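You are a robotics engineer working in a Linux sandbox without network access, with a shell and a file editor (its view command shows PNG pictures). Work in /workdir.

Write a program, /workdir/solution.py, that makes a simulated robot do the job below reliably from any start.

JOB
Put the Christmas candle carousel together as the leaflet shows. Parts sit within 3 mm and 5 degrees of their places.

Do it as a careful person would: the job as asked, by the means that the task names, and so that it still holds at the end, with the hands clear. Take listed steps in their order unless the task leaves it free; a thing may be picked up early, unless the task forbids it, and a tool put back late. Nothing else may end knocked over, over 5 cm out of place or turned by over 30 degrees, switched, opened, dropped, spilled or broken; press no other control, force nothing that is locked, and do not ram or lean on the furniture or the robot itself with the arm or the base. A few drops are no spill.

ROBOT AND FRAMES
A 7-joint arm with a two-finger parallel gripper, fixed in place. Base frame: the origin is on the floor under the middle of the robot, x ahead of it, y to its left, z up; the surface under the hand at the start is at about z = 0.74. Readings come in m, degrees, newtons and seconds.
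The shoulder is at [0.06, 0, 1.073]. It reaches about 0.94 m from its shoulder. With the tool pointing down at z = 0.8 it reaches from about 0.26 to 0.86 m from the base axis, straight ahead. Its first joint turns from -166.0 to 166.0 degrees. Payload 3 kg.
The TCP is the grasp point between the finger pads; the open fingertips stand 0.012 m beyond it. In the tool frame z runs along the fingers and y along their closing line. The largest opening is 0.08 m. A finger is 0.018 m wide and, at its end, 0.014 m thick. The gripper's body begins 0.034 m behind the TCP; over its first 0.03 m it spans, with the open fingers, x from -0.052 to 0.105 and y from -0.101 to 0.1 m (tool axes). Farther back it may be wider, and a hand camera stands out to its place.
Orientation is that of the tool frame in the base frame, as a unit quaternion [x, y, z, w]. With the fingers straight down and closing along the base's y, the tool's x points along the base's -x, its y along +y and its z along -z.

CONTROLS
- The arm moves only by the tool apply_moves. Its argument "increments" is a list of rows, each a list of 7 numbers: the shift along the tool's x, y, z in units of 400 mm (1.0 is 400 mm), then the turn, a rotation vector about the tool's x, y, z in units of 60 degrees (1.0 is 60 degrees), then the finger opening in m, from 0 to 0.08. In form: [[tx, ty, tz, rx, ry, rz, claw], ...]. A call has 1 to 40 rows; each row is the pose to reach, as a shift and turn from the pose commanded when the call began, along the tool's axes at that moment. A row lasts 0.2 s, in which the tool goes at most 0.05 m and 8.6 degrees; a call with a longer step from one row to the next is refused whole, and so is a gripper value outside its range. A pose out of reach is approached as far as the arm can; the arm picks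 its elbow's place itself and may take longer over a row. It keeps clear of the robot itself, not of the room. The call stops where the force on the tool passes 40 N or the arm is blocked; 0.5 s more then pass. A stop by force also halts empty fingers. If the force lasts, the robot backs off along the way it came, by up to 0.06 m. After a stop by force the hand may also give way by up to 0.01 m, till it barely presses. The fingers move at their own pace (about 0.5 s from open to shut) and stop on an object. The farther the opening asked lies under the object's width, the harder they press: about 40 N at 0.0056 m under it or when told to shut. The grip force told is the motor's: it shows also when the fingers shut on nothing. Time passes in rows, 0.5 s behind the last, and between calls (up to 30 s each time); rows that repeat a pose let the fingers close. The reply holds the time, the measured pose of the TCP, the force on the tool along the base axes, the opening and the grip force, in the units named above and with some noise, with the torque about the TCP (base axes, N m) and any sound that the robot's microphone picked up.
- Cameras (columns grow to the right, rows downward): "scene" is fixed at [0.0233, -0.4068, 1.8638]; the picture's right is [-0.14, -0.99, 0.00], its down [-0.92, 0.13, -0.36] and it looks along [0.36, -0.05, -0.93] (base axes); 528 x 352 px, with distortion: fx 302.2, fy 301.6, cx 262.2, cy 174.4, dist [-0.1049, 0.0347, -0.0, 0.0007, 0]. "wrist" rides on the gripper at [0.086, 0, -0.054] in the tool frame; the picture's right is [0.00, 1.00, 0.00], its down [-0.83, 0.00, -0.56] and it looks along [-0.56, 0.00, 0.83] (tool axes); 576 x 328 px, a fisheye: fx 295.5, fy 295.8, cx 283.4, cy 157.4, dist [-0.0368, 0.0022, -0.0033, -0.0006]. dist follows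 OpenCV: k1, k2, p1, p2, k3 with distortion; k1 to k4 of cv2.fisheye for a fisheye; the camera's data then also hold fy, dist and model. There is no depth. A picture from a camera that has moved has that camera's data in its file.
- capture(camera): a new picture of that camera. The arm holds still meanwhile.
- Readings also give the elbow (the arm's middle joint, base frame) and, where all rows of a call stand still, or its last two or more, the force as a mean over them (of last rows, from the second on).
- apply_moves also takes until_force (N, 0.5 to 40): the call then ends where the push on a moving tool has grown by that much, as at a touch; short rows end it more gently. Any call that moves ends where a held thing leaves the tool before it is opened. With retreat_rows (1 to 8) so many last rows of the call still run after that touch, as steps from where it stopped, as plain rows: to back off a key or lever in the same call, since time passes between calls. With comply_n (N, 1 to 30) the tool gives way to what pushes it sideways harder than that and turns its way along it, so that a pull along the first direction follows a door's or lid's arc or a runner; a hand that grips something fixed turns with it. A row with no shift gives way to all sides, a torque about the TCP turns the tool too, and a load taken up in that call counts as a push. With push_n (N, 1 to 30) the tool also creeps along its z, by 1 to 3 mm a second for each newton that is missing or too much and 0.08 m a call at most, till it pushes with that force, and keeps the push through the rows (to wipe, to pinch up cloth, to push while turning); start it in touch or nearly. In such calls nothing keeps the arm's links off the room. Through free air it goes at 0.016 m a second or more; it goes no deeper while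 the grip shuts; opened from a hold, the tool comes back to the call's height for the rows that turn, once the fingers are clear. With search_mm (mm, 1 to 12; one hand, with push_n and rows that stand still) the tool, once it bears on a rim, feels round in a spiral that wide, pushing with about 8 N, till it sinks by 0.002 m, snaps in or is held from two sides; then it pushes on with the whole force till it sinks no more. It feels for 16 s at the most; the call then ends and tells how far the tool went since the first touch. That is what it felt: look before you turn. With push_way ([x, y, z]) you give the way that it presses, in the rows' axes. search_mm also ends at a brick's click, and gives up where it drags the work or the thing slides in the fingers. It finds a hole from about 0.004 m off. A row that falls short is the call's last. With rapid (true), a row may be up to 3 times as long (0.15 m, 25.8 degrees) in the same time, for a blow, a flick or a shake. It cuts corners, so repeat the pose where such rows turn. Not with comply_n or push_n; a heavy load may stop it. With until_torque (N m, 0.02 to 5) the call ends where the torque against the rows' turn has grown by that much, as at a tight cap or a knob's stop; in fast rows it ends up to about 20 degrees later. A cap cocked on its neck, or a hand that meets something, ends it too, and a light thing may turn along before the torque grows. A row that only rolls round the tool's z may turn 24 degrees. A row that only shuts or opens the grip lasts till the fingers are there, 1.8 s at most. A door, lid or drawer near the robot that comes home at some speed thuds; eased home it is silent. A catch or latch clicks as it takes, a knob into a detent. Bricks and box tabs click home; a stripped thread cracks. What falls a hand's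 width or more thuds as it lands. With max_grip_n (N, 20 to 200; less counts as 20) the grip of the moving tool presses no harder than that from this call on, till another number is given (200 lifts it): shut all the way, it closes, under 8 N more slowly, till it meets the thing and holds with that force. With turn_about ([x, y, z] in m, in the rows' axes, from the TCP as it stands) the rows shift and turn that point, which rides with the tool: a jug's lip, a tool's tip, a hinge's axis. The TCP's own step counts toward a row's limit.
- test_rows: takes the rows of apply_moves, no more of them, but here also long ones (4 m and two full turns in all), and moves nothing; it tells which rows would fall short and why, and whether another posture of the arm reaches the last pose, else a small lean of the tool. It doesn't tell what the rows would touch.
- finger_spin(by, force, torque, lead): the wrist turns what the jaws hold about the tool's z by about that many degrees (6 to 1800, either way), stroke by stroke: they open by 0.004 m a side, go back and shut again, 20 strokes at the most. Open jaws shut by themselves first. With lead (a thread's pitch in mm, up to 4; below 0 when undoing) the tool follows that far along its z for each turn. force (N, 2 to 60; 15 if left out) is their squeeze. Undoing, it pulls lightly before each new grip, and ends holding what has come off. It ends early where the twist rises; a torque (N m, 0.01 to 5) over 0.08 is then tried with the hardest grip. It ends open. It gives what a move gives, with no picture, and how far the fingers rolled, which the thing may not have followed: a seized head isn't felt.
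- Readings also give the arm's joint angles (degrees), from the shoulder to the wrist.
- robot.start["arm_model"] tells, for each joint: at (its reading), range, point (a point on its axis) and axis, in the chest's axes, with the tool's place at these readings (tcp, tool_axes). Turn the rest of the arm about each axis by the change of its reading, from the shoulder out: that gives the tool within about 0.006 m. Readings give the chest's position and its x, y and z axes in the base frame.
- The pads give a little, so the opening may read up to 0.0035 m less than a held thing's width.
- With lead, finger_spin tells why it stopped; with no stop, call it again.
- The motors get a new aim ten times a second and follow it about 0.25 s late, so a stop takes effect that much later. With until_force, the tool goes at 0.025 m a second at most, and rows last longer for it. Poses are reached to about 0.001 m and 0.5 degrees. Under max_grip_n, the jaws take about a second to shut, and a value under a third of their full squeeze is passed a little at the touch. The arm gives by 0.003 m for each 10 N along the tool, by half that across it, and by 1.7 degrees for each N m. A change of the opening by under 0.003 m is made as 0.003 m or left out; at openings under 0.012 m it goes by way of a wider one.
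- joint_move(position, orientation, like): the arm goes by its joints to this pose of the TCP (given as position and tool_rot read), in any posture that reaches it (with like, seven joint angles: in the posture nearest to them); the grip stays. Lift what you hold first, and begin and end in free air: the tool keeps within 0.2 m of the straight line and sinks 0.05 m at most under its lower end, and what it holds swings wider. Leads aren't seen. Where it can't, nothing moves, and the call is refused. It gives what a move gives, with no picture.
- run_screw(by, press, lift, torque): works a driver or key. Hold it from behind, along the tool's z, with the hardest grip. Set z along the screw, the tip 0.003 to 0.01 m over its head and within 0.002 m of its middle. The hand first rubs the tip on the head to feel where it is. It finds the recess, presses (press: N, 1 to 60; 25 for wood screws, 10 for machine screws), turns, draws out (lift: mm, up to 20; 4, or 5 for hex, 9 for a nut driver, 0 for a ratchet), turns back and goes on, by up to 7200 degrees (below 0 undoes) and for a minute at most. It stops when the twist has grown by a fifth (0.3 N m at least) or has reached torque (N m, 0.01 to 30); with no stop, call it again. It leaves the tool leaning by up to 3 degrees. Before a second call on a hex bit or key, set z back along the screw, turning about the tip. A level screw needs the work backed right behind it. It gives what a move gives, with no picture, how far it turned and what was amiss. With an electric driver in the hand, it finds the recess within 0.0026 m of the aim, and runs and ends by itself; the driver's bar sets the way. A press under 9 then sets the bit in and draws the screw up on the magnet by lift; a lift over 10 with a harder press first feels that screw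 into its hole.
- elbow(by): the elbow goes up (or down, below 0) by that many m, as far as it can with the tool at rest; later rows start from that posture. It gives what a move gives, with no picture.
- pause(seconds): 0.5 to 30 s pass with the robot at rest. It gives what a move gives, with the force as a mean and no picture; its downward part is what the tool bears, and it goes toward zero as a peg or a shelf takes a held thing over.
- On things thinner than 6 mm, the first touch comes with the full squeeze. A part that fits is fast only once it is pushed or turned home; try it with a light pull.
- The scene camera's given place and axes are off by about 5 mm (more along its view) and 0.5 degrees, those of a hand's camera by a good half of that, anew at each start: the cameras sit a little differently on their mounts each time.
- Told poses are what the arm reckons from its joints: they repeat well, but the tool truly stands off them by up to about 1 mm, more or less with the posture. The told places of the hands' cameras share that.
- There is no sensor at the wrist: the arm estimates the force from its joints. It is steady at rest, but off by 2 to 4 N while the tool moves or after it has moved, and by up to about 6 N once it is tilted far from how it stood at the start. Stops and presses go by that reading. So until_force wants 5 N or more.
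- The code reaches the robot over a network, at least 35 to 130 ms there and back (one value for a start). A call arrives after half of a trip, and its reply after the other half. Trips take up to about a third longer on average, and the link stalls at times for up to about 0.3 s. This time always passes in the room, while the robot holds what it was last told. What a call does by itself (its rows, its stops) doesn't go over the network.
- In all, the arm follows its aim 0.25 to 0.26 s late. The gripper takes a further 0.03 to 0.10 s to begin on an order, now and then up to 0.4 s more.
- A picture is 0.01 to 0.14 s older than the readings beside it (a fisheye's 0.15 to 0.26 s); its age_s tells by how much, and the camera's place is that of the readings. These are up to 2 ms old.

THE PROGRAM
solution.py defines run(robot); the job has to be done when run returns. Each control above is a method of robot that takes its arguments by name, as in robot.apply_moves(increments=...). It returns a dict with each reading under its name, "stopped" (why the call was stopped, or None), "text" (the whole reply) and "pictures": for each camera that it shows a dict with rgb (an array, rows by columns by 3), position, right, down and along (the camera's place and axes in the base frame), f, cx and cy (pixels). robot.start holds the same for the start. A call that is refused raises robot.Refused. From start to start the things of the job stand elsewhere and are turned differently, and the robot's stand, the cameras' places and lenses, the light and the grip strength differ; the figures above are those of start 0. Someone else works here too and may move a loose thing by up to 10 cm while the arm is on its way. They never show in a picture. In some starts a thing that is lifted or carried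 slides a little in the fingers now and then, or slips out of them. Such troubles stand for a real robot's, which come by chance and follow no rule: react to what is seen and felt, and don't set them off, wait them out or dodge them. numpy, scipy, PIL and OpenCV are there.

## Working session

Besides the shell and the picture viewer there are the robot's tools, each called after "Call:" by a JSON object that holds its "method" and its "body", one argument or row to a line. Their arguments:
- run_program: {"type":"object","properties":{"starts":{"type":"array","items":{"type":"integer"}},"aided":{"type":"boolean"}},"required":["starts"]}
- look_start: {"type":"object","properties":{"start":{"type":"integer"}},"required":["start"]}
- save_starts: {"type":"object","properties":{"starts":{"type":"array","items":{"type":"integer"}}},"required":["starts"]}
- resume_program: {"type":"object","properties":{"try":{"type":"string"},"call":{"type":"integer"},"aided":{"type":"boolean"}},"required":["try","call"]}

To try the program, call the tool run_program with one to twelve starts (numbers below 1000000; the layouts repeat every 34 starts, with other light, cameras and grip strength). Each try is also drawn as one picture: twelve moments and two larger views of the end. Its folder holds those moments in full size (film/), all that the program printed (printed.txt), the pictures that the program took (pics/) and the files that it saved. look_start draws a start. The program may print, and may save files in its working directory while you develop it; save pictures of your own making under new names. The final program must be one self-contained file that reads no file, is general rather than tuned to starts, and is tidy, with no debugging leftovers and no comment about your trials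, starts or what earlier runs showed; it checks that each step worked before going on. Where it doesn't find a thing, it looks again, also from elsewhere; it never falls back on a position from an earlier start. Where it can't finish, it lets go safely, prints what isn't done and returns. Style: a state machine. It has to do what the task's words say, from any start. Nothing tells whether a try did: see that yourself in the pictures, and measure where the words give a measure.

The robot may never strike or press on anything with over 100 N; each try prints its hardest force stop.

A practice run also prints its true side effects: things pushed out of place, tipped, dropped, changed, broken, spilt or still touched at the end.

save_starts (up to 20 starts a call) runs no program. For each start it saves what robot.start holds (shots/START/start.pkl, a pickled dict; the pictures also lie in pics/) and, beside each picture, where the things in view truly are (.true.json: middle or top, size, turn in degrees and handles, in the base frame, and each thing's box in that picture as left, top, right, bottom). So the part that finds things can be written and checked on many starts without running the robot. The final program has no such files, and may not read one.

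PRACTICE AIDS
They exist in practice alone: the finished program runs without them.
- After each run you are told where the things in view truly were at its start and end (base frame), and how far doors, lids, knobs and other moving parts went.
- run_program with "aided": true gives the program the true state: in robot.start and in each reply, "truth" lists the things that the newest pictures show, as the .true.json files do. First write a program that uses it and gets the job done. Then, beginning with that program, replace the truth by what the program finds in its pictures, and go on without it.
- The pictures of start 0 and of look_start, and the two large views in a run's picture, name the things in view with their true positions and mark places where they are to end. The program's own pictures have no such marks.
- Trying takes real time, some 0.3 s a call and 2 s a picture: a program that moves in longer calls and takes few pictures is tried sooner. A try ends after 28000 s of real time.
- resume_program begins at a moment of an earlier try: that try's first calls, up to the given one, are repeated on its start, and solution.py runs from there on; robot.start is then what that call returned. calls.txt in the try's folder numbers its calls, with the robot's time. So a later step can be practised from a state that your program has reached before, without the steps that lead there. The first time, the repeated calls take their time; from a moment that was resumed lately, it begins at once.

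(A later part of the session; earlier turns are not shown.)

```bash
cd /workdir && cat runs/012_start8/notes.txt | cut -c1-220 | head -230
```

```text
37 survey 24 [84.14 -0.32 -55.21] 0.83
37 prices [8.25 7.63 7.23 7.80]
37 PLAN turntable [0.407 -0.239 0.817] 7.32 [0.00 0.00 122.00] lean -0.00 roll 0.00 [-34 3 -0 152 -0 25 -18] [-3 0 0 151 0 29 19]
43 locate turntable [0.86 -0.68 0.03] [0.16 -0.15 4.32] 0.05
43 PRINT pick: the turntable is not where it was
52 prices [8.25 7.63 7.23 7.80]
52 PLAN turntable [0.443 -0.283 0.817] 7.30 [0.00 0.00 122.00] lean -0.00 roll 0.00 [-36 10 -0 142 -0 28 -20] [-3 0 0 151 0 29 19]
57 locate turntable [-0.39 0.47 -0.58] [0.05 0.01 0.11] 0.94
60 locate turntable [-0.02 0.09 0.17] [-0.01 -0.05 0.13] 0.89
61 grasp 15.30 [0.19 0.12 -0.41] [0.26 0.02 -0.10] [0.34 1.38 1.42]
62 lift 15.30 [0.20 0.20 -3.20] None
66 hold [-0.27 1.22 -0.80] [0.33 0.29 -0.23] 0.94 foot [0.34 0.52 -0.80]
66 locate base [0.03 0.61 -0.73] [-0.35 0.08 -0.03] 0.84
67 miss [-0.46 -0.00 -0.01] [2.40 0.20 0.50]
69 hold [-0.08 0.01 -0.10] [-0.04 0.05 0.09] 0.94 foot [0.03 0.09 -0.10]
69 locate base [-0.01 0.07 0.20] [-0.05 -0.17 -0.06] 0.75
70 miss [0.14 -0.08 -0.21] [0.50 0.10 0.00]
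71 down [0.54 -0.38 0.29] [-0.20 1.10 2.30] stopped in row 29: the force on the tool changed by as much as was asked; the commanded pose now lies on the row's line, as far along as the tool got []
72 press [0.94 -0.18 0.19] [-1.80 0.20 18.20] None []
74 hold [-0.13 0.00 0.09] [0.15 0.68 0.07] 0.88 foot [1.30 -0.32 0.07]
74 held [1.17 -0.23 0.10] [-1.72 0.18 18.16] None []
78 locate turntable [0.18 -0.07 -0.21] [0.17 0.24 -0.28] 0.93
78 locate base [-0.17 0.04 -0.09] [0.13 0.10 -0.05] 0.81
78 seated [0.05 0.09 -0.12] [0.02 0.15 -0.23]
78 PLAN singer [0.425 -0.479 0.772] 1.91 [0.00 0.00 44.00] lean 40.00 roll 0.00 [-54 58 1 69 2 93 -176] [-4 32 1 113 2 75 -177]
85 locate singer [0.71 -4.27 -0.53] [0.51 -0.04 -0.18] 0.92
88 locate singer [-0.58 0.80 -0.57] [-0.18 -0.16 -0.32] 0.76
89 grasp 16.60 [-0.084 -0.002 0.822] [0.30 0.04 0.47] [0.78 -1.04 2.76]
90 lift 16.60 [1.00 -0.10 0.20] None
96 hold [-0.23 1.51 0.31] [0.45 -0.18 -0.79] 0.45 foot [-0.34 0.85 0.40]
96 locate turntable [-0.14 -1.92 -1.31] [0.29 -0.85 -0.01] 0.63
97 miss [0.13 0.19 0.04] [0.40 -2.40 2.00]
99 hold [0.10 -0.14 -0.28] [-0.12 0.24 0.04] 0.55 foot [0.24 -0.05 -0.40]
99 locate turntable [2.45 -0.45 0.36] [0.07 0.62 -0.22] 0.54
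100 miss [-0.08 0.53 -0.13] [-1.00 -0.70 0.50]
101 down [1.02 0.33 0.17] [-0.10 -0.60 2.20] stopped in row 8: the force on the tool changed by as much as was asked; the commanded pose now lies on the row's line, as far along as the tool got []
102 press [0.82 0.23 0.07] [-1.70 -1.30 2.20] stopped in row 5: the force on the tool changed by as much as was asked; the commanded pose now lies on the row's line, as far along as the tool got []
104 hold [1.45 -0.01 -0.65] [-0.09 -2.57 -0.10] 0.38 foot [-0.12 -0.00 0.58]
104 held [2.55 -0.08 -0.30] [-1.47 -1.33 1.70] None []
108 locate singer [0.98 0.37 0.44] [0.16 0.59 -2.30] 0.82
108 locate turntable [0.38 -0.23 -0.13] [-0.00 -0.04 0.34] 0.64
108 seated [0.41 0.40 0.54] [0.39 0.51 -2.64]
108 PLAN singer [0.398 -0.346 0.772] 2.42 [0.00 0.00 44.00] lean 40.00 roll 0.00 [-45 39 -0 106 -1 75 -180] [-6 13 -7 149 92 38 -152]
114 locate singer [1.55 -3.50 -0.34] [0.64 -0.01 -0.31] 0.92
117 locate singer [-0.74 0.56 -0.54] [-0.25 0.00 -2.50] 0.69
118 grasp 16.90 [-0.225 0.188 1.139] [1.56 0.15 1.86] [0.33 -1.19 1.24]
119 lift 16.90 [-0.80 -0.10 -1.10] None
124 hold [0.60 1.29 0.37] [-0.27 -2.17 -0.43] 0.44 foot [-0.74 1.24 1.41]
124 locate turntable [-4.95 0.15 0.16] [-0.54 -0.05 0.18] 0.90
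125 miss [-0.05 0.28 -0.60] [-0.80 0.80 0.70]
127 hold [5.26 0.06 -1.73] [-0.67 -13.60 0.14] 0.42 foot [-4.03 0.58 3.69]
127 locate turntable [-0.16 0.08 -0.19] [0.08 -0.02 -0.01] 0.71
128 miss [-0.22 -1.74 0.85] [-2.80 0.20 2.50]
129 down [-0.72 -1.74 12.65] [-1.10 -2.10 0.70] stopped in row 4: the force on the tool changed by as much as was asked; the commanded pose now lies on the row's line, as far along as the tool got []
130 search [-0.22 1.06 8.75] [-1.62 -1.46 7.23] None []
131 press [1.18 0.96 6.95] [1.50 0.80 0.90] stopped in row 6: the force on the tool changed by as much as was asked; the commanded pose now lies on the row's line, as far along as the tool got []
133 hold [-1.92 -1.27 -1.87] [-3.70 -8.63 1.77] 0.78 foot [-8.26 2.03 0.96]
133 held [2.55 2.28 9.67] [0.64 -0.65 -0.08] None []
137 locate singer [0.77 4.56 2.55] [9.47 -6.34 -0.15] 0.51
137 locate turntable [6.11 7.99 1.03] [-0.06 0.09 5.63] 0.75
137 seated [-4.11 -3.56 2.05] [8.06 8.16 -5.80]
137 PLAN snowman [0.571 -0.400 0.769] 3.20 [0.00 0.00 38.00] lean 40.00 roll 0.00 [-47 65 5 58 15 92 -153] [89 47 -63 156 4 2 91]
144 locate snowman [-0.46 -2.56 -1.41] [0.00 -0.36 1.70] 0.79
147 locate snowman [0.07 -0.49 0.28] [0.20 -0.00 -1.10] 0.70
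148 grasp 19.00 [0.23 -0.14 -0.66] [0.913 -0.323 0.804] [0.480 0.540 0.830]
149 lift 19.00 [2.00 -0.60 0.10] None
157 hold [0.19 1.22 -0.08] [-3.21 0.83 -4.59] 0.43 foot [0.59 0.84 -0.42]
157 locate turntable [5.61 -2.20 0.01] [2.24 1.82 6.90] 0.54
158 miss [0.05 -0.49 -0.11] [-1.30 0.90 0.40]
160 hold [0.01 -0.09 -0.09] [2.11 -1.22 2.63] 0.50 foot [-0.64 -0.01 0.47]
160 locate turntable [0.82 -1.64 -0.26] [2.25 0.95 0.14] 0.50
161 miss [0.26 0.16 0.03] [0.10 -0.20 0.10]
162 down [0.06 0.06 7.13] [-1.30 0.60 1.20] stopped in row 5: the force on the tool changed by as much as was asked; the commanded pose now lies on the row's line, as far along as the tool got []
163 search [5.86 -5.34 6.23] [-2.23 3.46 8.32] stopped in row 6: it sank and bears again, or is held from two sides; the commanded pose is now the measured one []
164 press [6.16 -5.64 6.03] [-0.60 2.10 2.50] stopped in row 5: the force on the tool changed by as much as was asked; the commanded pose now lies on the row's line, as far along as the tool got []
166 hold [-1.36 -0.66 1.65] [-2.47 10.74 2.26] 0.53 foot [3.47 1.53 -3.48]
166 held [6.88 -7.69 5.86] [-0.92 2.10 2.67] None []
170 locate snowman [1.28 0.05 0.35] [0.04 0.83 0.20] 0.01
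170 locate turntable [1.03 -1.58 -0.23] [0.07 -0.00 -2.75] 0.45
170 seated [1.32 -1.09 0.44] [-0.19 -1.04 2.87]
170 PLAN post [0.619 -0.337 0.808] 0.05 [0.00 0.00 97.00] lean -0.00 roll 0.00 [-31 35 -0 104 -0 42 31] [3 11 -0 142 -0 28 -20]
171 PRINT pick: the arm finds no clear way
183 PLAN post [0.620 -0.337 0.807] 0.05 [0.00 0.00 97.00] lean -0.00 roll 0.00 [-31 35 -0 103 -0 41 25] [3 11 -0 142 -0 28 -20]
188 locate post [0.149 0.873 0.746] [0.07 0.15 -0.05] 0.93
191 locate post [-0.10 0.18 0.12] [0.14 0.12 -0.83] 0.90
192 grasp 17.40 [0.48 0.16 -0.06] [-0.011 0.110 1.090] [0.35 1.81 0.83]
193 lift 17.40 [0.60 -0.10 -0.30] None
198 hold [0.24 1.25 -0.20] [0.15 -0.19 0.02] 0.83 foot [-0.08 0.99 -0.20]
198 locate base [6.09 5.52 0.07] [-0.21 -0.24 -0.06] 0.78
199 miss [-0.05 -0.29 -0.11] [-0.700 0.500 0.900]
201 hold [-0.11 0.01 0.06] [0.02 0.08 0.01] 0.92 foot [0.03 -0.02 0.05]
201 locate base [0.02 0.05 0.20] [0.03 0.03 0.03] 0.78
202 miss [0.01 -0.29 -0.06] [0.90 1.70 0.60]
203 down [0.31 -0.19 -0.06] [0.50 1.30 2.90] stopped in row 11: the force on the tool changed by as much as was asked; the commanded pose now lies on the row's line, as far along as the tool got []
204 press [0.91 -0.19 0.04] [2.30 1.90 2.60] stopped in row 4: the force on the tool changed by as much as was asked; the commanded pose now lies on the row's line, as far along as the tool got []
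206 hold [-0.18 0.04 0.01] [-0.23 1.25 0.01] 0.92 foot [1.92 0.42 -0.03]
206 held [0.56 0.42 -0.07] [2.41 0.47 2.04] None []
210 locate post [-0.68 -0.38 0.04] [0.03 0.28 -0.01] 0.94
210 locate base [-0.15 0.48 -0.25] [-0.32 -0.07 -0.12] 0.81
210 seated [-0.93 0.62 0.43] [0.46 -0.19 0.12]
210 PLAN post [0.625 -0.287 0.808] 0.10 [0.00 0.00 97.00] lean -0.00 roll 0.00 [-27 32 -0 108 -0 40 38] [6 1 -0 157 -2 22 14]
216 locate post [0.95 0.52 0.12] [0.08 0.00 -0.03] 0.87
219 locate post [0.16 -0.23 -0.58] [0.24 0.09 -1.38] 0.88
220 grasp 16.90 [-0.39 0.34 0.65] [-0.22 0.19 1.28] [1.11 1.61 0.98]
221 lift 16.90 [1.10 0.60 -1.50] None
226 hold [0.46 1.28 -0.28] [0.41 -0.09 -0.02] 0.68 foot [0.30 0.59 -0.28]
226 locate base [0.46 -0.31 0.20] [0.55 0.33 0.18] 0.76
227 miss [0.12 -0.09 0.07] [1.90 1.30 0.50]
229 hold [0.77 0.02 -0.23] [0.05 -0.35 -0.03] 0.68 foot [0.17 -0.06 -0.23]
229 locate base [0.14 0.11 0.04] [0.14 0.07 0.04] 0.73
230 miss [0.06 0.43 0.11] [0.10 0.20 2.00]
231 down [0.36 0.03 -0.19] [1.00 0.60 2.00] stopped in row 11: the force on the tool changed by as much as was asked; the commanded pose now lies on the row's line, as far along as the tool got []
232 press [1.16 -0.27 -0.19] [1.60 -0.50 0.20] stopped in row 4: the force on the tool changed by as much as was asked; the commanded pose now lies on the row's line, as far along as the tool got []
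234 hold [1.79 -0.18 -1.01] [-0.25 -0.12 -0.08] 0.69 foot [1.59 0.26 -1.01]
234 held [-1.128 0.474 0.729] [1.07 0.22 0.53] None []
238 locate post [-0.812 0.248 0.763] [-0.22 -0.66 -0.00] 0.72
238 locate base [0.28 -0.24 0.36] [-0.01 -0.09 0.01] 0.73
238 seated [0.09 0.50 0.48] [-0.60 -0.02 -0.01]
238 PLAN post [0.638 -0.188 0.808] 0.10 [0.00 0.00 97.00] lean -0.00 roll 0.00 [-18 29 -0 115 0 37 40] [-7 -0 -0 158 0 22 -75]
244 locate post [0.44 0.77 0.49] [-0.31 0.06 0.08] 0.93
247 locate post [0.43 -0.43 -1.08] [0.28 0.19 -1.51] 0.89
248 grasp 16.90 [-0.63 0.42 1.59] [0.17 0.23 1.43] [1.40 1.00 1.21]
249 lift 16.90 [-0.70 1.60 -0.90] None
254 hold [1.29 1.33 -0.69] [0.43 -0.41 -0.03] 0.43 foot [0.59 0.59 -0.70]
254 locate base [-0.49 -1.32 -0.40] [-0.03 -0.20 0.07] 0.75
255 miss [-0.18 0.01 -0.08] [0.40 1.10 1.60]
257 hold [0.83 -0.01 -0.47] [-0.05 -0.37 -0.04] 0.58 foot [0.20 0.07 -0.47]
257 locate base [-0.14 0.33 0.06] [-0.08 0.09 -0.00] 0.74
258 miss [0.64 -0.01 0.11] [1.00 0.90 1.90]
259 down [0.64 0.09 0.61] [1.50 0.40 1.30] stopped in row 11: the force on the tool changed by as much as was asked; the commanded pose now lies on the row's line, as far along as the tool got []
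260 press [1.14 -0.41 -0.19] [-1.10 0.80 18.30] None []
262 hold [-0.47 -0.06 -0.68] [-0.99 0.45 0.02] 0.67 foot [0.29 1.63 -0.71]
262 held [1.37 0.01 0.49] [-0.97 0.85 18.71] None []
266 locate post [-0.37 -0.71 0.57] [0.17 -0.33 0.00] 0.66
266 locate base [0.18 -0.01 0.04] [-0.03 -0.06 0.02] 0.78
266 seated [-0.25 0.49 0.56] [-0.34 0.00 -0.02]
266 PLAN post [0.632 -0.238 0.808] 0.22 [0.00 0.00 97.00] lean -15.00 roll 0.00 [-23 37 0 98 1 61 4] [-9 16 1 131 4 48 10]
272 locate post [0.55 0.56 0.47] [-0.02 -0.01 0.00] 0.87
275 locate post [0.09 0.06 -0.46] [0.10 0.18 -1.86] 0.90
276 grasp 16.90 [-0.18 0.48 0.54] [-0.58 0.20 1.81] [0.16 0.80 2.62]
277 lift 16.90 [0.20 -1.10 0.00] None
282 hold [0.18 1.33 0.09] [0.27 0.07 0.07] 0.93 foot [0.29 0.85 0.12]
282 locate base [1.02 0.77 -0.17] [0.11 0.30 -0.04] 0.81
283 miss [-0.28 -0.59 0.27] [0.00 0.90 0.50]
285 hold [0.05 -0.01 -0.06] [-0.03 0.06 -0.01] 0.93 foot [0.14 0.03 -0.04]
285 locate base [0.27 0.14 0.10] [-0.04 0.00 0.04] 0.78
286 miss [0.182 -0.407 0.714] [0.70 -0.10 0.50]
287 down [0.18 -0.31 0.01] [-0.20 -0.10 2.50] stopped in row 11: the force on the tool changed by as much as was asked; the commanded pose now lies on the row's line, as far along as the tool got []
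288 press [1.38 -0.41 -0.29] [-3.20 1.40 20.60] None []
290 hold [-0.01 -0.01 -0.08] [0.24 1.25 0.07] 0.91 foot [2.06 -0.44 0.44]
290 held [1.50 -0.42 -0.21] [-3.08 1.40 20.50] None []
294 locate post [-0.56 0.43 -0.26] [-0.16 -0.05 0.01] 0.93
294 locate base [0.16 0.35 -0.18] [0.00 -0.01 0.02] 0.80
294 seated [-0.69 -0.00 -0.08] [-0.17 -0.02 -0.01]
294 PLAN cross [0.356 0.354 0.747] 0.49 [38.00 0.00 14.00] lean -0.00 roll 0.00 [50 29 -0 135 -0 16 7] [2 -1 -0 153 -0 28 -125]
301 locate cross [-0.79 0.69 0.15] [-0.05 0.04 -0.00] 0.89
304 locate cross [-0.04 0.06 0.02] [0.11 0.08 0.08] 0.85
305 grasp 13.00 [-0.00 0.28 -0.08] [-0.09 -0.03 -0.10] [-0.10 0.06 -0.07]
306 lift 13.00 [0.10 0.70 0.60] None
311 hold [-0.01 1.24 -0.11] [-0.13 -0.03 -0.39] 0.73 foot [-0.02 1.01 -0.09]
311 locate base [-0.28 -1.61 0.03] [-0.10 -0.07 0.09] 0.82
312 miss [0.28 0.09 0.27] [0.700 0.600 0.900]
314 hold [0.03 0.02 0.01] [0.07 -0.03 0.08] 0.74 foot [0.02 0.05 0.03]
314 locate base [-0.26 -0.01 0.13] [-0.04 0.03 -0.08] 0.77
315 miss [0.64 -0.24 -0.06] [1.40 -0.70 1.60]
316 down [0.84 -0.14 0.04] [-0.40 0.60 0.60] stopped in row 10: the force on the tool changed by as much as was asked; the commanded pose now lies on the row's line, as far along as the tool got []
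317 press [1.34 -0.44 -0.06] [-1.100 1.000 0.800] stopped in row 5: the force on the tool changed by as much as was asked; the commanded pose now lies on the row's line, as far along as the tool got []
319 hold [0.01 0.13 -0.08] [0.34 -0.32 0.31] 0.66 foot [-0.08 0.25 0.14]
319 held [0.05 -0.32 0.02] [0.56 0.73 1.92] None []
323 locate cross [-0.22 -0.37 -0.20] [0.08 -0.18 -0.04] 0.74
323 locate base [-0.09 -0.01 0.03] [-0.13 -0.08 0.12] 0.83
323 seated [-0.43 0.32 -0.23] [-0.20 -0.10 -0.16]
323 PLAN candle [0.564 -0.330 0.784] 0.78 [0.00 0.00 55.00] lean 15.00 roll 0.00 [-37 38 3 104 8 51 -153] [-3 26 0 121 1 48 -176]
329 locate candle [-0.16 -2.34 0.80] [0.30 -0.25 0.08] 0.86
332 locate candle [-0.11 -0.23 0.24] [0.24 0.15 0.28] 0.84
333 grasp 14.00 [0.28 0.42 0.15] [0.08 -0.40 -0.33] [-0.17 0.00 1.68]
334 lift 14.00 [1.00 -0.80 -0.50] None
339 hold [1.33 1.52 -1.10] [1.15 0.43 -0.28] 0.22 foot [1.73 0.38 -1.22]
339 locate base [1.11 -0.14 0.10] [0.49 -0.12 -0.22] 0.75
340 miss [-0.21 -0.35 -0.20] [-0.40 0.60 2.90]
342 hold [-0.34 0.06 0.09] [-0.25 -2.13 0.22] 0.24 foot [-2.29 0.35 0.64]
342 locate base [0.04 -0.15 -0.22] [0.10 0.09 -0.06] 0.71
343 miss [-0.15 -0.27 -0.25] [0.00 0.20 1.60]
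344 down [0.05 -0.27 -1.35] [-0.70 1.10 3.60] None []
345 press [2.05 -0.17 -1.45] [-2.60 1.60 17.80] None []
347 hold [-0.69 0.17 -0.30] [0.22 -0.16 -0.02] 0.31 foot [-0.84 -0.04 -0.26]
347 held [1.54 -0.36 -1.00] [-2.47 1.48 17.60] None []
351 locate candle [-0.31 -0.08 -2.07] [0.31 0.57 0.16] 0.35
351 locate base [0.22 -0.11 -0.29] [-0.10 -0.20 0.06] 0.70
351 seated [-0.66 0.72 -2.07] [0.79 0.36 0.10]
351 PLAN candle [0.570 -0.280 0.783] 0.86 [0.00 0.00 55.00] lean 15.00 roll 0.00 [-34 35 3 110 10 48 -151] [-22 14 8 145 31 26 -126]
357 locate candle [-0.25 -2.71 1.64] [0.08 -0.14 -0.02] 0.86
360 locate candle [-0.06 0.10 0.02] [0.21 0.19 0.23] 0.85
361 grasp 14.00 [0.172 -0.228 0.774] [-0.09 -0.29 0.06] [0.710 0.160 0.830]
362 lift 14.00 [0.70 1.50 0.60] None
367 hold [2.19 1.24 -0.67] [0.54 -3.55 -0.16] 0.55 foot [-1.18 0.70 0.10]
367 locate base [-2.34 -0.20 -0.29] [-0.25 0.13 -0.03] 0.80
368 miss [0.46 0.06 0.45] [1.10 1.90 0.50]
370 hold [0.12 0.32 -0.65] [0.58 0.28 -0.09] 0.73 foot [0.38 -0.25 -0.71]
370 locate base [0.05 -0.07 0.17] [-0.09 -0.01 -0.03] 0.81
371 miss [0.22 0.06 0.38] [-0.10 0.00 1.90]
372 down [0.72 -0.04 -0.82] [-2.50 1.10 6.60] None []
373 press [1.22 -0.44 -1.02] [-5.10 2.30 24.30] None []
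375 hold [-0.91 -0.24 0.50] [-1.92 0.17 0.41] 0.67 foot [-0.76 1.65 0.41]
375 held [1.88 0.31 -1.33] [-4.52 1.97 23.64] None []
379 locate candle [0.18 -0.89 -0.14] [2.04 -0.67 0.01] 0.78
379 locate base [0.29 0.19 0.34] [0.16 0.15 0.01] 0.80
379 seated [0.26 0.28 -0.25] [2.05 -0.05 0.00]
379 PLAN candle [0.576 -0.231 0.783] 1.23 [0.00 0.00 55.00] lean 15.00 roll 0.00 [-30 33 4 114 12 46 -148] [73 30 -55 142 23 29 97]
385 locate candle [-0.56 -2.10 1.18] [-0.02 0.33 0.40] 0.86
388 locate candle [-0.08 -0.01 -0.02] [0.10 0.01 1.29] 0.83
389 grasp 14.00 [0.27 0.13 0.28] [-0.42 -0.04 -1.36] [0.54 1.36 1.22]
390 lift 14.00 [0.60 0.90 -1.30] None
397 hold [1.43 1.21 -0.28] [0.11 -1.91 -0.02] 0.49 foot [-0.35 1.10 0.17]
397 locate base [2.09 2.06 -0.03] [0.28 0.07 0.22] 0.65
398 miss [-0.33 0.20 0.43] [1.000 1.000 1.100]
400 hold [0.19 0.08 0.12] [0.14 -0.29 -0.02] 0.47 foot [-0.08 -0.05 0.19]
400 locate base [-0.09 -1.01 -0.10] [-0.00 -0.09 0.15] 0.56
401 miss [0.11 0.80 0.17] [0.80 -0.30 1.50]
402 down [0.41 0.30 -1.73] [-0.20 0.00 3.80] None []
403 press [1.11 0.30 -2.03] [0.10 2.10 1.50] stopped in row 4: the force on the tool changed by as much as was asked; the commanded pose now lies on the row's line, as far along as the tool got []
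405 hold [0.20 -0.03 -0.87] [0.79 -0.99 -0.21] 0.52 foot [-0.73 -0.83 -0.63]
405 held [0.71 0.17 -1.12] [0.90 2.57 0.86] None []
409 locate candle [0.46 -0.02 -0.08] [0.01 0.23 0.01] 0.00
409 locate base [-2.57 -3.36 -1.04] [0.03 -0.44 -0.88] 0.28
409 seated [-0.98 -3.61 0.84] [0.103 -0.663 0.884]
409 PLAN candle [0.583 -0.181 0.784] 2.66 [0.00 0.00 55.00] lean -30.00 roll 0.00 [-19 40 0 99 1 71 1] [-19 6 14 157 -141 15 -24]
417 locate candle [-0.346 0.712 0.785] [-0.01 0.02 -0.01] 0.63
420 locate candle [-0.228 0.214 1.096] [-0.29 -0.02 -3.37] 0.68
421 grasp 13.50 [0.88 0.01 -0.53] [-1.61 -0.17 3.10] [-0.49 -1.65 1.34]
```

```bash
cd /workdir && cat src/a_head.py src/b_shape.py src/c_parts.py
```

```text
"""Builds the Christmas candle carousel in the order of its leaflet."""
import functools
import itertools
from collections import namedtuple

import cv2
import numpy as np
from scipy.spatial.transform import Rotation

MM = 0.001
X, Y, Z = np.eye(3)
TABLE = 0.74


# ---------------------------------------------------------------- poses (4 x 4 matrices)

def unit(v):
    v = np.asarray(v, float)
    return v / (np.linalg.norm(v, axis=-1, keepdims=True) + 1e-12)


def spin(vector):
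    return Rotation.from_rotvec(vector).as_matrix()


def turn(axis, degrees):
    return spin(unit(axis) * np.radians(degrees))


def spin_of(matrix):
    return Rotation.from_matrix(matrix[:3, :3]).as_rotvec()


def pose(position=(0, 0, 0), axes=np.eye(3)):
    result = np.eye(4)
    result[:3, :3], result[:3, 3] = axes, position
    return result


def inverse(frame):
    return pose(-frame[:3, :3].T @ frame[:3, 3], frame[:3, :3].T)


def place(frame, points):
    return np.asarray(points, float) @ frame[:3, :3].T + frame[:3, 3]


def local(frame, points):
    return (np.asarray(points, float) - frame[:3, 3]) @ frame[:3, :3]


def shifted(frame, shift):
    return pose(frame[:3, 3] + shift, frame[:3, :3])


def turned_about(frame, point, axes):
    return pose(point + axes @ (frame[:3, 3] - point), axes @ frame[:3, :3])


def twist(vector):
    return pose(vector[:3], spin(vector[3:]))


def between(first, second, share):
    return pose(first[:3, 3] + share * (second[:3, 3] - first[:3, 3]),
                first[:3, :3] @ spin(share * spin_of(inverse(first) @ second)))


def apart(first, second):
    """Distance in m and angle in degrees between two poses."""
    step = inverse(first) @ second
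    return np.linalg.norm(step[:3, 3]), np.degrees(np.linalg.norm(spin_of(step)))


def heading(vector):
    return np.degrees(np.arctan2(vector[1], vector[0]))


def toward(degrees):
    return np.array([np.cos(np.radians(degrees)), np.sin(np.radians(degrees)), 0.0])


def wrap(degrees, period=360.0):
    return (degrees + period / 2) % period - period / 2


def angle(first, second):
    return np.degrees(np.arccos(np.clip(unit(first) @ unit(second), -1, 1)))


def swing(first, second):
    """The shortest rotation that takes one direction to another."""
    axis = np.cross(first, second)
    if np.linalg.norm(axis) < 1e-9:
        axis = np.cross(first, (0.3, 0.5, 0.8))
    return turn(axis, angle(first, second))


# ---------------------------------------------------------------- shapes

GREEN, WOOD, BROWN, RED, BLUE, WHITE, BLACK, BRASS, HOLE, STEEL, OTHER, HAND = range(12)
FIRM = (1e-4,) * 6


class Shape:
    """A union of upright cone sections and convex prisms. Sizes are given in mm."""

    def __init__(self, spacing=1.2):
        self.spacing = spacing * MM
        self.cones = np.zeros((0, 7))
        self.prisms = []
        self.points = np.zeros((0, 3))
        self.tangents = np.zeros((0, 3))

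    def _shares(self, length, least=1):
        count = max(least, int(length / self.spacing + 0.437))
        return (np.arange(count)[:, None] + 0.5) / count

    def _edge(self, points, tangents):
        self.points = np.vstack([self.points, points])
        self.tangents = np.vstack([self.tangents, np.broadcast_to(tangents, points.shape)])

    def lathe(self, colour, profile, at=(0, 0)):
        """Adds a turned piece with a profile of (radius, height) pairs."""
        profile, (x, y) = np.array(profile, float) * MM, np.array(at[:2], float) * MM
        for (r0, z0), (r1, z1) in zip(profile, profile[1:]):
            if z1 > z0:
                self.cones = np.vstack([self.cones, [x, y, z0, z1, r0, r1, colour]])
        for radius, z in profile:
            a = 2 * np.pi * self._shares(2 * np.pi * min(radius, 0.04), 6)
            self._edge(np.hstack([x + radius * np.cos(a), y + radius * np.sin(a), z + 0 * a]),
                       np.hstack([-np.sin(a), np.cos(a), 0 * a]))
        return self

    def prism(self, colour, outline, low, high, frame=np.eye(4)):
        """Adds a prism over a convex, anticlockwise outline."""
        flat = np.column_stack([np.array(outline, float), np.zeros(len(outline))]) * MM
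        bottom, top = place(frame, flat + low * MM * Z), place(frame, flat + high * MM * Z)
        up = frame[:3, 2]
        normals = np.vstack([unit(np.cross(np.roll(top, -1, 0) - top, up)), up, -up])
        self.prisms.append((normals, np.sum(normals * np.vstack([top, top[0], bottom[0]]), 1), colour))
        for starts, ends in ((bottom, np.roll(bottom, -1, 0)), (top, np.roll(top, -1, 0)), (bottom, top)):
            for a, b in zip(starts, ends):
                self._edge(a + self._shares(np.linalg.norm(b - a)) * (b - a), unit(b - a))
        return self

    def box(self, colour, xs, ys, zs, frame=np.eye(4)):
        return self.prism(colour, [(xs[0], ys[0]), (xs[1], ys[0]), (xs[1], ys[1]), (xs[0], ys[1])], *zs, frame)

    def done(self):
        self.low, self.high = self.points.min(0), self.points.max(0)
        self.centre = (self.low + self.high) / 2
        self.radius = np.linalg.norm(self.points - self.centre, axis=1).max() + self.spacing
        return self

    def outline(self, eye):
        """Points and tangents of all edges, and of the cones' flanks as seen from the eye."""
        points, tangents = [self.points], [self.tangents]
        for x, y, z0, z1, r0, r1, _ in self.cones:
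            reach = (r0 + (r1 - r0) * (eye[2] - z0) / (z1 - z0)) / (np.hypot(eye[0] - x, eye[1] - y) + 1e-9)
            for side in (-1, 1):
                a = np.arctan2(eye[1] - y, eye[0] - x) + side * np.arccos(min(1, max(-1, reach)))
                start = np.array([x + r0 * np.cos(a), y + r0 * np.sin(a), z0])
                step = np.array([(r1 - r0) * np.cos(a), (r1 - r0) * np.sin(a), z1 - z0])
                length = np.hypot(r1 - r0, z1 - z0)
                points.append(start + self._shares(length) * step)
                tangents.append(np.broadcast_to(step / length, points[-1].shape))
        return np.vstack(points), np.vstack(tangents)

    def cast(self, eye, rays):
        """Distance to the first hit along each ray, and the colour there."""
        depths, colours = [], []
        if len(self.cones):
            x, y, z0, z1, r0, r1, colour = self.cones.T[:, :, None]
            dx, dy, dz = rays.T + 1e-12
            slope = (r1 - r0) / (z1 - z0)
            ex, ey, er = eye[0] - x, eye[1] - y, r0 + slope * (eye[2] - z0)
            a = dx * dx + dy * dy - (slope * dz) ** 2
            b = ex * dx + ey * dy - er * slope * dz
            square = b * b - a * (ex * ex + ey * ey - er * er)
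            root = np.sqrt(np.maximum(square, 0))
            enter, leave = (-b - root) / a, (-b + root) / a
            widening = slope * dz > 0
            enter = np.where((a < 0) & ~widening, -np.inf, enter)
            leave = np.where((a < 0) & widening, np.inf, leave)
            t0, t1 = (z0 - eye[2]) / dz, (z1 - eye[2]) / dz
            enter, leave = np.maximum(enter, np.minimum(t0, t1)), np.minimum(leave, np.maximum(t0, t1))
            depths.extend(np.where((square > 0) & (enter < leave) & (enter > 0), enter, np.inf))
            colours.extend(colour[:, 0])
        for normals, offsets, colour in self.prisms:
            speed = normals @ rays.T + 1e-12
            t = (offsets - normals @ eye)[:, None] / speed
            enter, leave = np.where(speed < 0, t, -np.inf).max(0), np.where(speed > 0, t, np.inf).min(0)
            depths.append(np.where((enter < leave) & (enter > 0), enter, np.inf))
            colours.append(colour)
        depths = np.array(depths)
        return depths.min(0), np.array(colours, int)[depths.argmin(0)]

    def distance(self, points):
        """A lower bound on each point's distance from the shape (negative inside), and the nearest colour."""
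        x, y, z0, z1, r0, r1, colour = self.cones.T[:, :, None]
        share = np.clip((points[:, 2] - z0) / (z1 - z0), 0, 1)
        side = np.hypot(points[:, 0] - x, points[:, 1] - y) - r0 - (r1 - r0) * share
        end = np.maximum(z0 - points[:, 2], points[:, 2] - z1)
        gaps, colours = list(np.where((side > 0) & (end > 0), np.hypot(side, end), np.maximum(side, end))), list(colour[:, 0])
        for normals, offsets, colour in self.prisms:
            gaps.append((normals @ points.T - offsets[:, None]).max(0))
            colours.append(colour)
        return np.min(gaps, 0), np.array(colours, int)[np.argmin(gaps, 0)]


class Body:
    """A shape at a pose. It may be off by `slack`: mm along and degrees about the axes of `anchor`."""

    def __init__(self, name, shape, frame, slack=FIRM):
        self.name, self.shape = name, shape
        self.expect(frame, slack)

    def expect(self, frame, slack, anchor=None):
        self.pose, self.slack = frame, slack
        self.anchor = inverse(frame) @ (pose(self.centre) if anchor is None else anchor)

    @property
    def position(self):
        return self.pose[:3, 3]

    @property
    def centre(self):
        return place(self.pose, self.shape.centre)

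    @property
    def tilt(self):
        return angle(self.pose[:3, 2], Z)


def cast(bodies, eye, rays):
    """Depth, colour and index of the body that each ray meets first."""
    depth, colour, index = np.full(len(rays), np.inf), np.full(len(rays), GREEN), np.full(len(rays), -1)
    for number, body in enumerate(bodies):
        offset = body.centre - eye
        along = rays @ offset
        near = np.flatnonzero((offset @ offset - along ** 2 < body.shape.radius ** 2) & (along > -body.shape.radius))
        if len(near):
            hit, paint = body.shape.cast(local(body.pose, eye), rays[near] @ body.pose[:3, :3])
            first = hit < depth[near]
            depth[near[first]], colour[near[first]], index[near[first]] = hit[first], paint[first], number
    return depth, colour, index


# ---------------------------------------------------------------- the kit and the hand

def ring(radius, count, first=0.0, height=0.0):
    """Frames spread round a circle, each with its x axis pointing outward; sizes in mm."""
    return [pose((radius * toward(a) + height * Z) * MM, turn(Z, a)) for a in first + np.arange(count) * 360 / count]


def base_shape():
    shape = Shape().lathe(BROWN, [(95.4, 0), (101.7, 3.9), (101.7, 12.2), (100.7, 14), (97.8, 18)])
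    shape.lathe(BRASS, [(11.9, 18), (11.9, 22)]).lathe(STEEL, [(3, 22), (3, 74.2)])
    for a in range(0, 360, 90):
        shape.lathe(WOOD, [(3.9, 18), (3.9, 32.6), (3.2, 33.6)], 62 * toward(a))
        shape.lathe(BRASS, [(13.8, 18), (13.8, 20.2), (10.45, 20.2), (10.45, 32.8)], 83 * toward(a + 45))
    return shape.done()


def turntable_shape():
    shape = Shape().lathe(WOOD, [(44.6, 0), (44.6, 6), (8, 6), (8, 133.7), (3.85, 133.7), (3.85, 148), (3, 149)])
    for a in range(0, 360, 120):
        shape.lathe(BROWN, [(2.8, 6), (2.8, 15.4)], 30 * toward(a))
    return shape.done()


def snowman_shape():
    shape = Shape().lathe(WHITE, [(12, 0), (12, 18), (9, 23), (6, 26), (6.8, 30), (8.7, 35), (7, 41.9)])
    return shape.lathe(BLACK, [(8.9, 41.9), (8.9, 44), (5.7, 44), (5.7, 53)]).done()


def singer_shape():
    shape = Shape().lathe(BLUE, [(11.8, 0), (11.8, 12.2), (6.9, 34), (4, 37)])
    shape.lathe(OTHER, [(4, 37), (6.5, 41), (7, 44), (6.5, 46.5)])
    return shape.lathe(BLUE, [(7.6, 46), (7.6, 48.5), (0.6, 59.5)]).done()


def post_shape():
    return Shape().lathe(WOOD, [(9.8, 0), (9.8, 19), (6.6, 23), (8.8, 31), (7, 42), (7, 86), (8.6, 94), (5.5, 100),
                                (8.9, 101.2), (8.9, 105.2), (3.9, 105.2), (3.9, 118), (3.1, 119)]).done()


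def candle_shape():
    return Shape().lathe(RED, [(6.8, 0), (6.8, 65.4), (2.6, 72)]).done()


def cross_shape():
    shape = Shape().lathe(BROWN, [(20, 0), (20, 9.9)]).lathe(HOLE, [(9.3, 9.9), (9.3, 9.95)])
    shape.box(BROWN, (-62, 62), (-6.5, 6.5), (0, 9.9)).box(BROWN, (-6.5, 6.5), (-62, 62), (0, 9.9))
    for a in range(0, 360, 90):
        shape.lathe(BROWN, [(12, 0), (12, 9.9)], 62 * toward(a)).lathe(HOLE, [(4.45, 9.9), (4.45, 9.95)], 62 * toward(a))
    return shape.done()


def hub_shape():
    shape = Shape().lathe(RED, [(26, 0), (26.9, 1), (26.9, 22), (26, 23)]).lathe(HOLE, [(4.1, 23), (4.1, 23.05)])
    for frame in ring(17.5, 6):
        shape.box(HOLE, (-5.1, 5.1), (-2.6, 2.6), (23, 23.05), frame)
    return shape.done()


BLADE = pose((0, 0, 6.6 * MM), turn(X, 25))


def vane_shape():
    shape = Shape().box(WOOD, (-4.8, 4.8), (-2.35, 2.35), (-16.1, 13.4)).box(WOOD, (4.8, 11.8), (-2.35, 2.35), (0, 13.4))
    block = [(-5, 0.2), (5, 0.2), (5.8, 1), (5.8, 12.6), (5, 13.4), (-5, 13.4), (-5.8, 12.6), (-5.8, 1)]
    shape.prism(WOOD, block, 11.8, 35.1, pose(axes=np.array([Y, Z, X]).T))
    half = [(35.1, 8.2), (82.3, 21.1), (87.1, 20.4), (97.9, 13.1), (99.8, 9)]
    return shape.prism(WOOD, [(x, -y) for x, y in half] + half[::-1], -1.15, 1.15, BLADE).done()


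def vane_rack_shape():
    shape = Shape(2.5).box(BROWN, (-19.7, 29.8), (-159.7, 159.7), (0, 22.8)).box(BROWN, (-19, 39.9), (-159.7, 159.7), (0, 7.5))
    for y in np.arange(-135, 136, 54):
        shape.box(HOLE, (-5.4, 5.4), (y - 2.9, y + 2.9), (22.8, 22.85))
    return shape.done()


def post_rack_shape():
    return Shape(2.5).box(BROWN, (-99.5, 99.5), (-77, 22), (0, 6)).box(BROWN, (-99.5, 99.5), (-77, -33), (0, 18)).done()


def leaflet_shape():
    return Shape(6).prism(WHITE, [(0, 0), (300, 0), (150, 260)], -211, 211, pose(axes=turn(X, 90))).done()


def fingers_shape(opening, margin):
    """What the wrist camera sees of the hand."""
    shape = Shape(20).box(HAND, (-22, 19 + margin), (-105, 105), (-80, -34 + margin))
    inner, outer = opening / MM / 2 - margin, opening / MM / 2 + margin
    for side in (1, -1):
        outline = [(inner, 10 + margin), (inner, -11 - margin), (inner + 12, -34), (outer + 29, -34), (outer + 26, -26), (outer + 14, 10 + margin)]
        shape.prism(HAND, outline, -9.5 - margin, 9.5 + margin, pose(axes=np.array([side * Y, Z, side * X]).T))
    return shape.done()


SHAPES = {"leaflet": leaflet_shape(), "base": base_shape(), "vane rack": vane_rack_shape(), "post rack": post_rack_shape(), "turntable": turntable_shape(),
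          "hub": hub_shape(), "cross": cross_shape(), "post": post_shape(), "candle": candle_shape(),
          "singer": singer_shape(), "snowman": snowman_shape(), "vane": vane_shape()}
```

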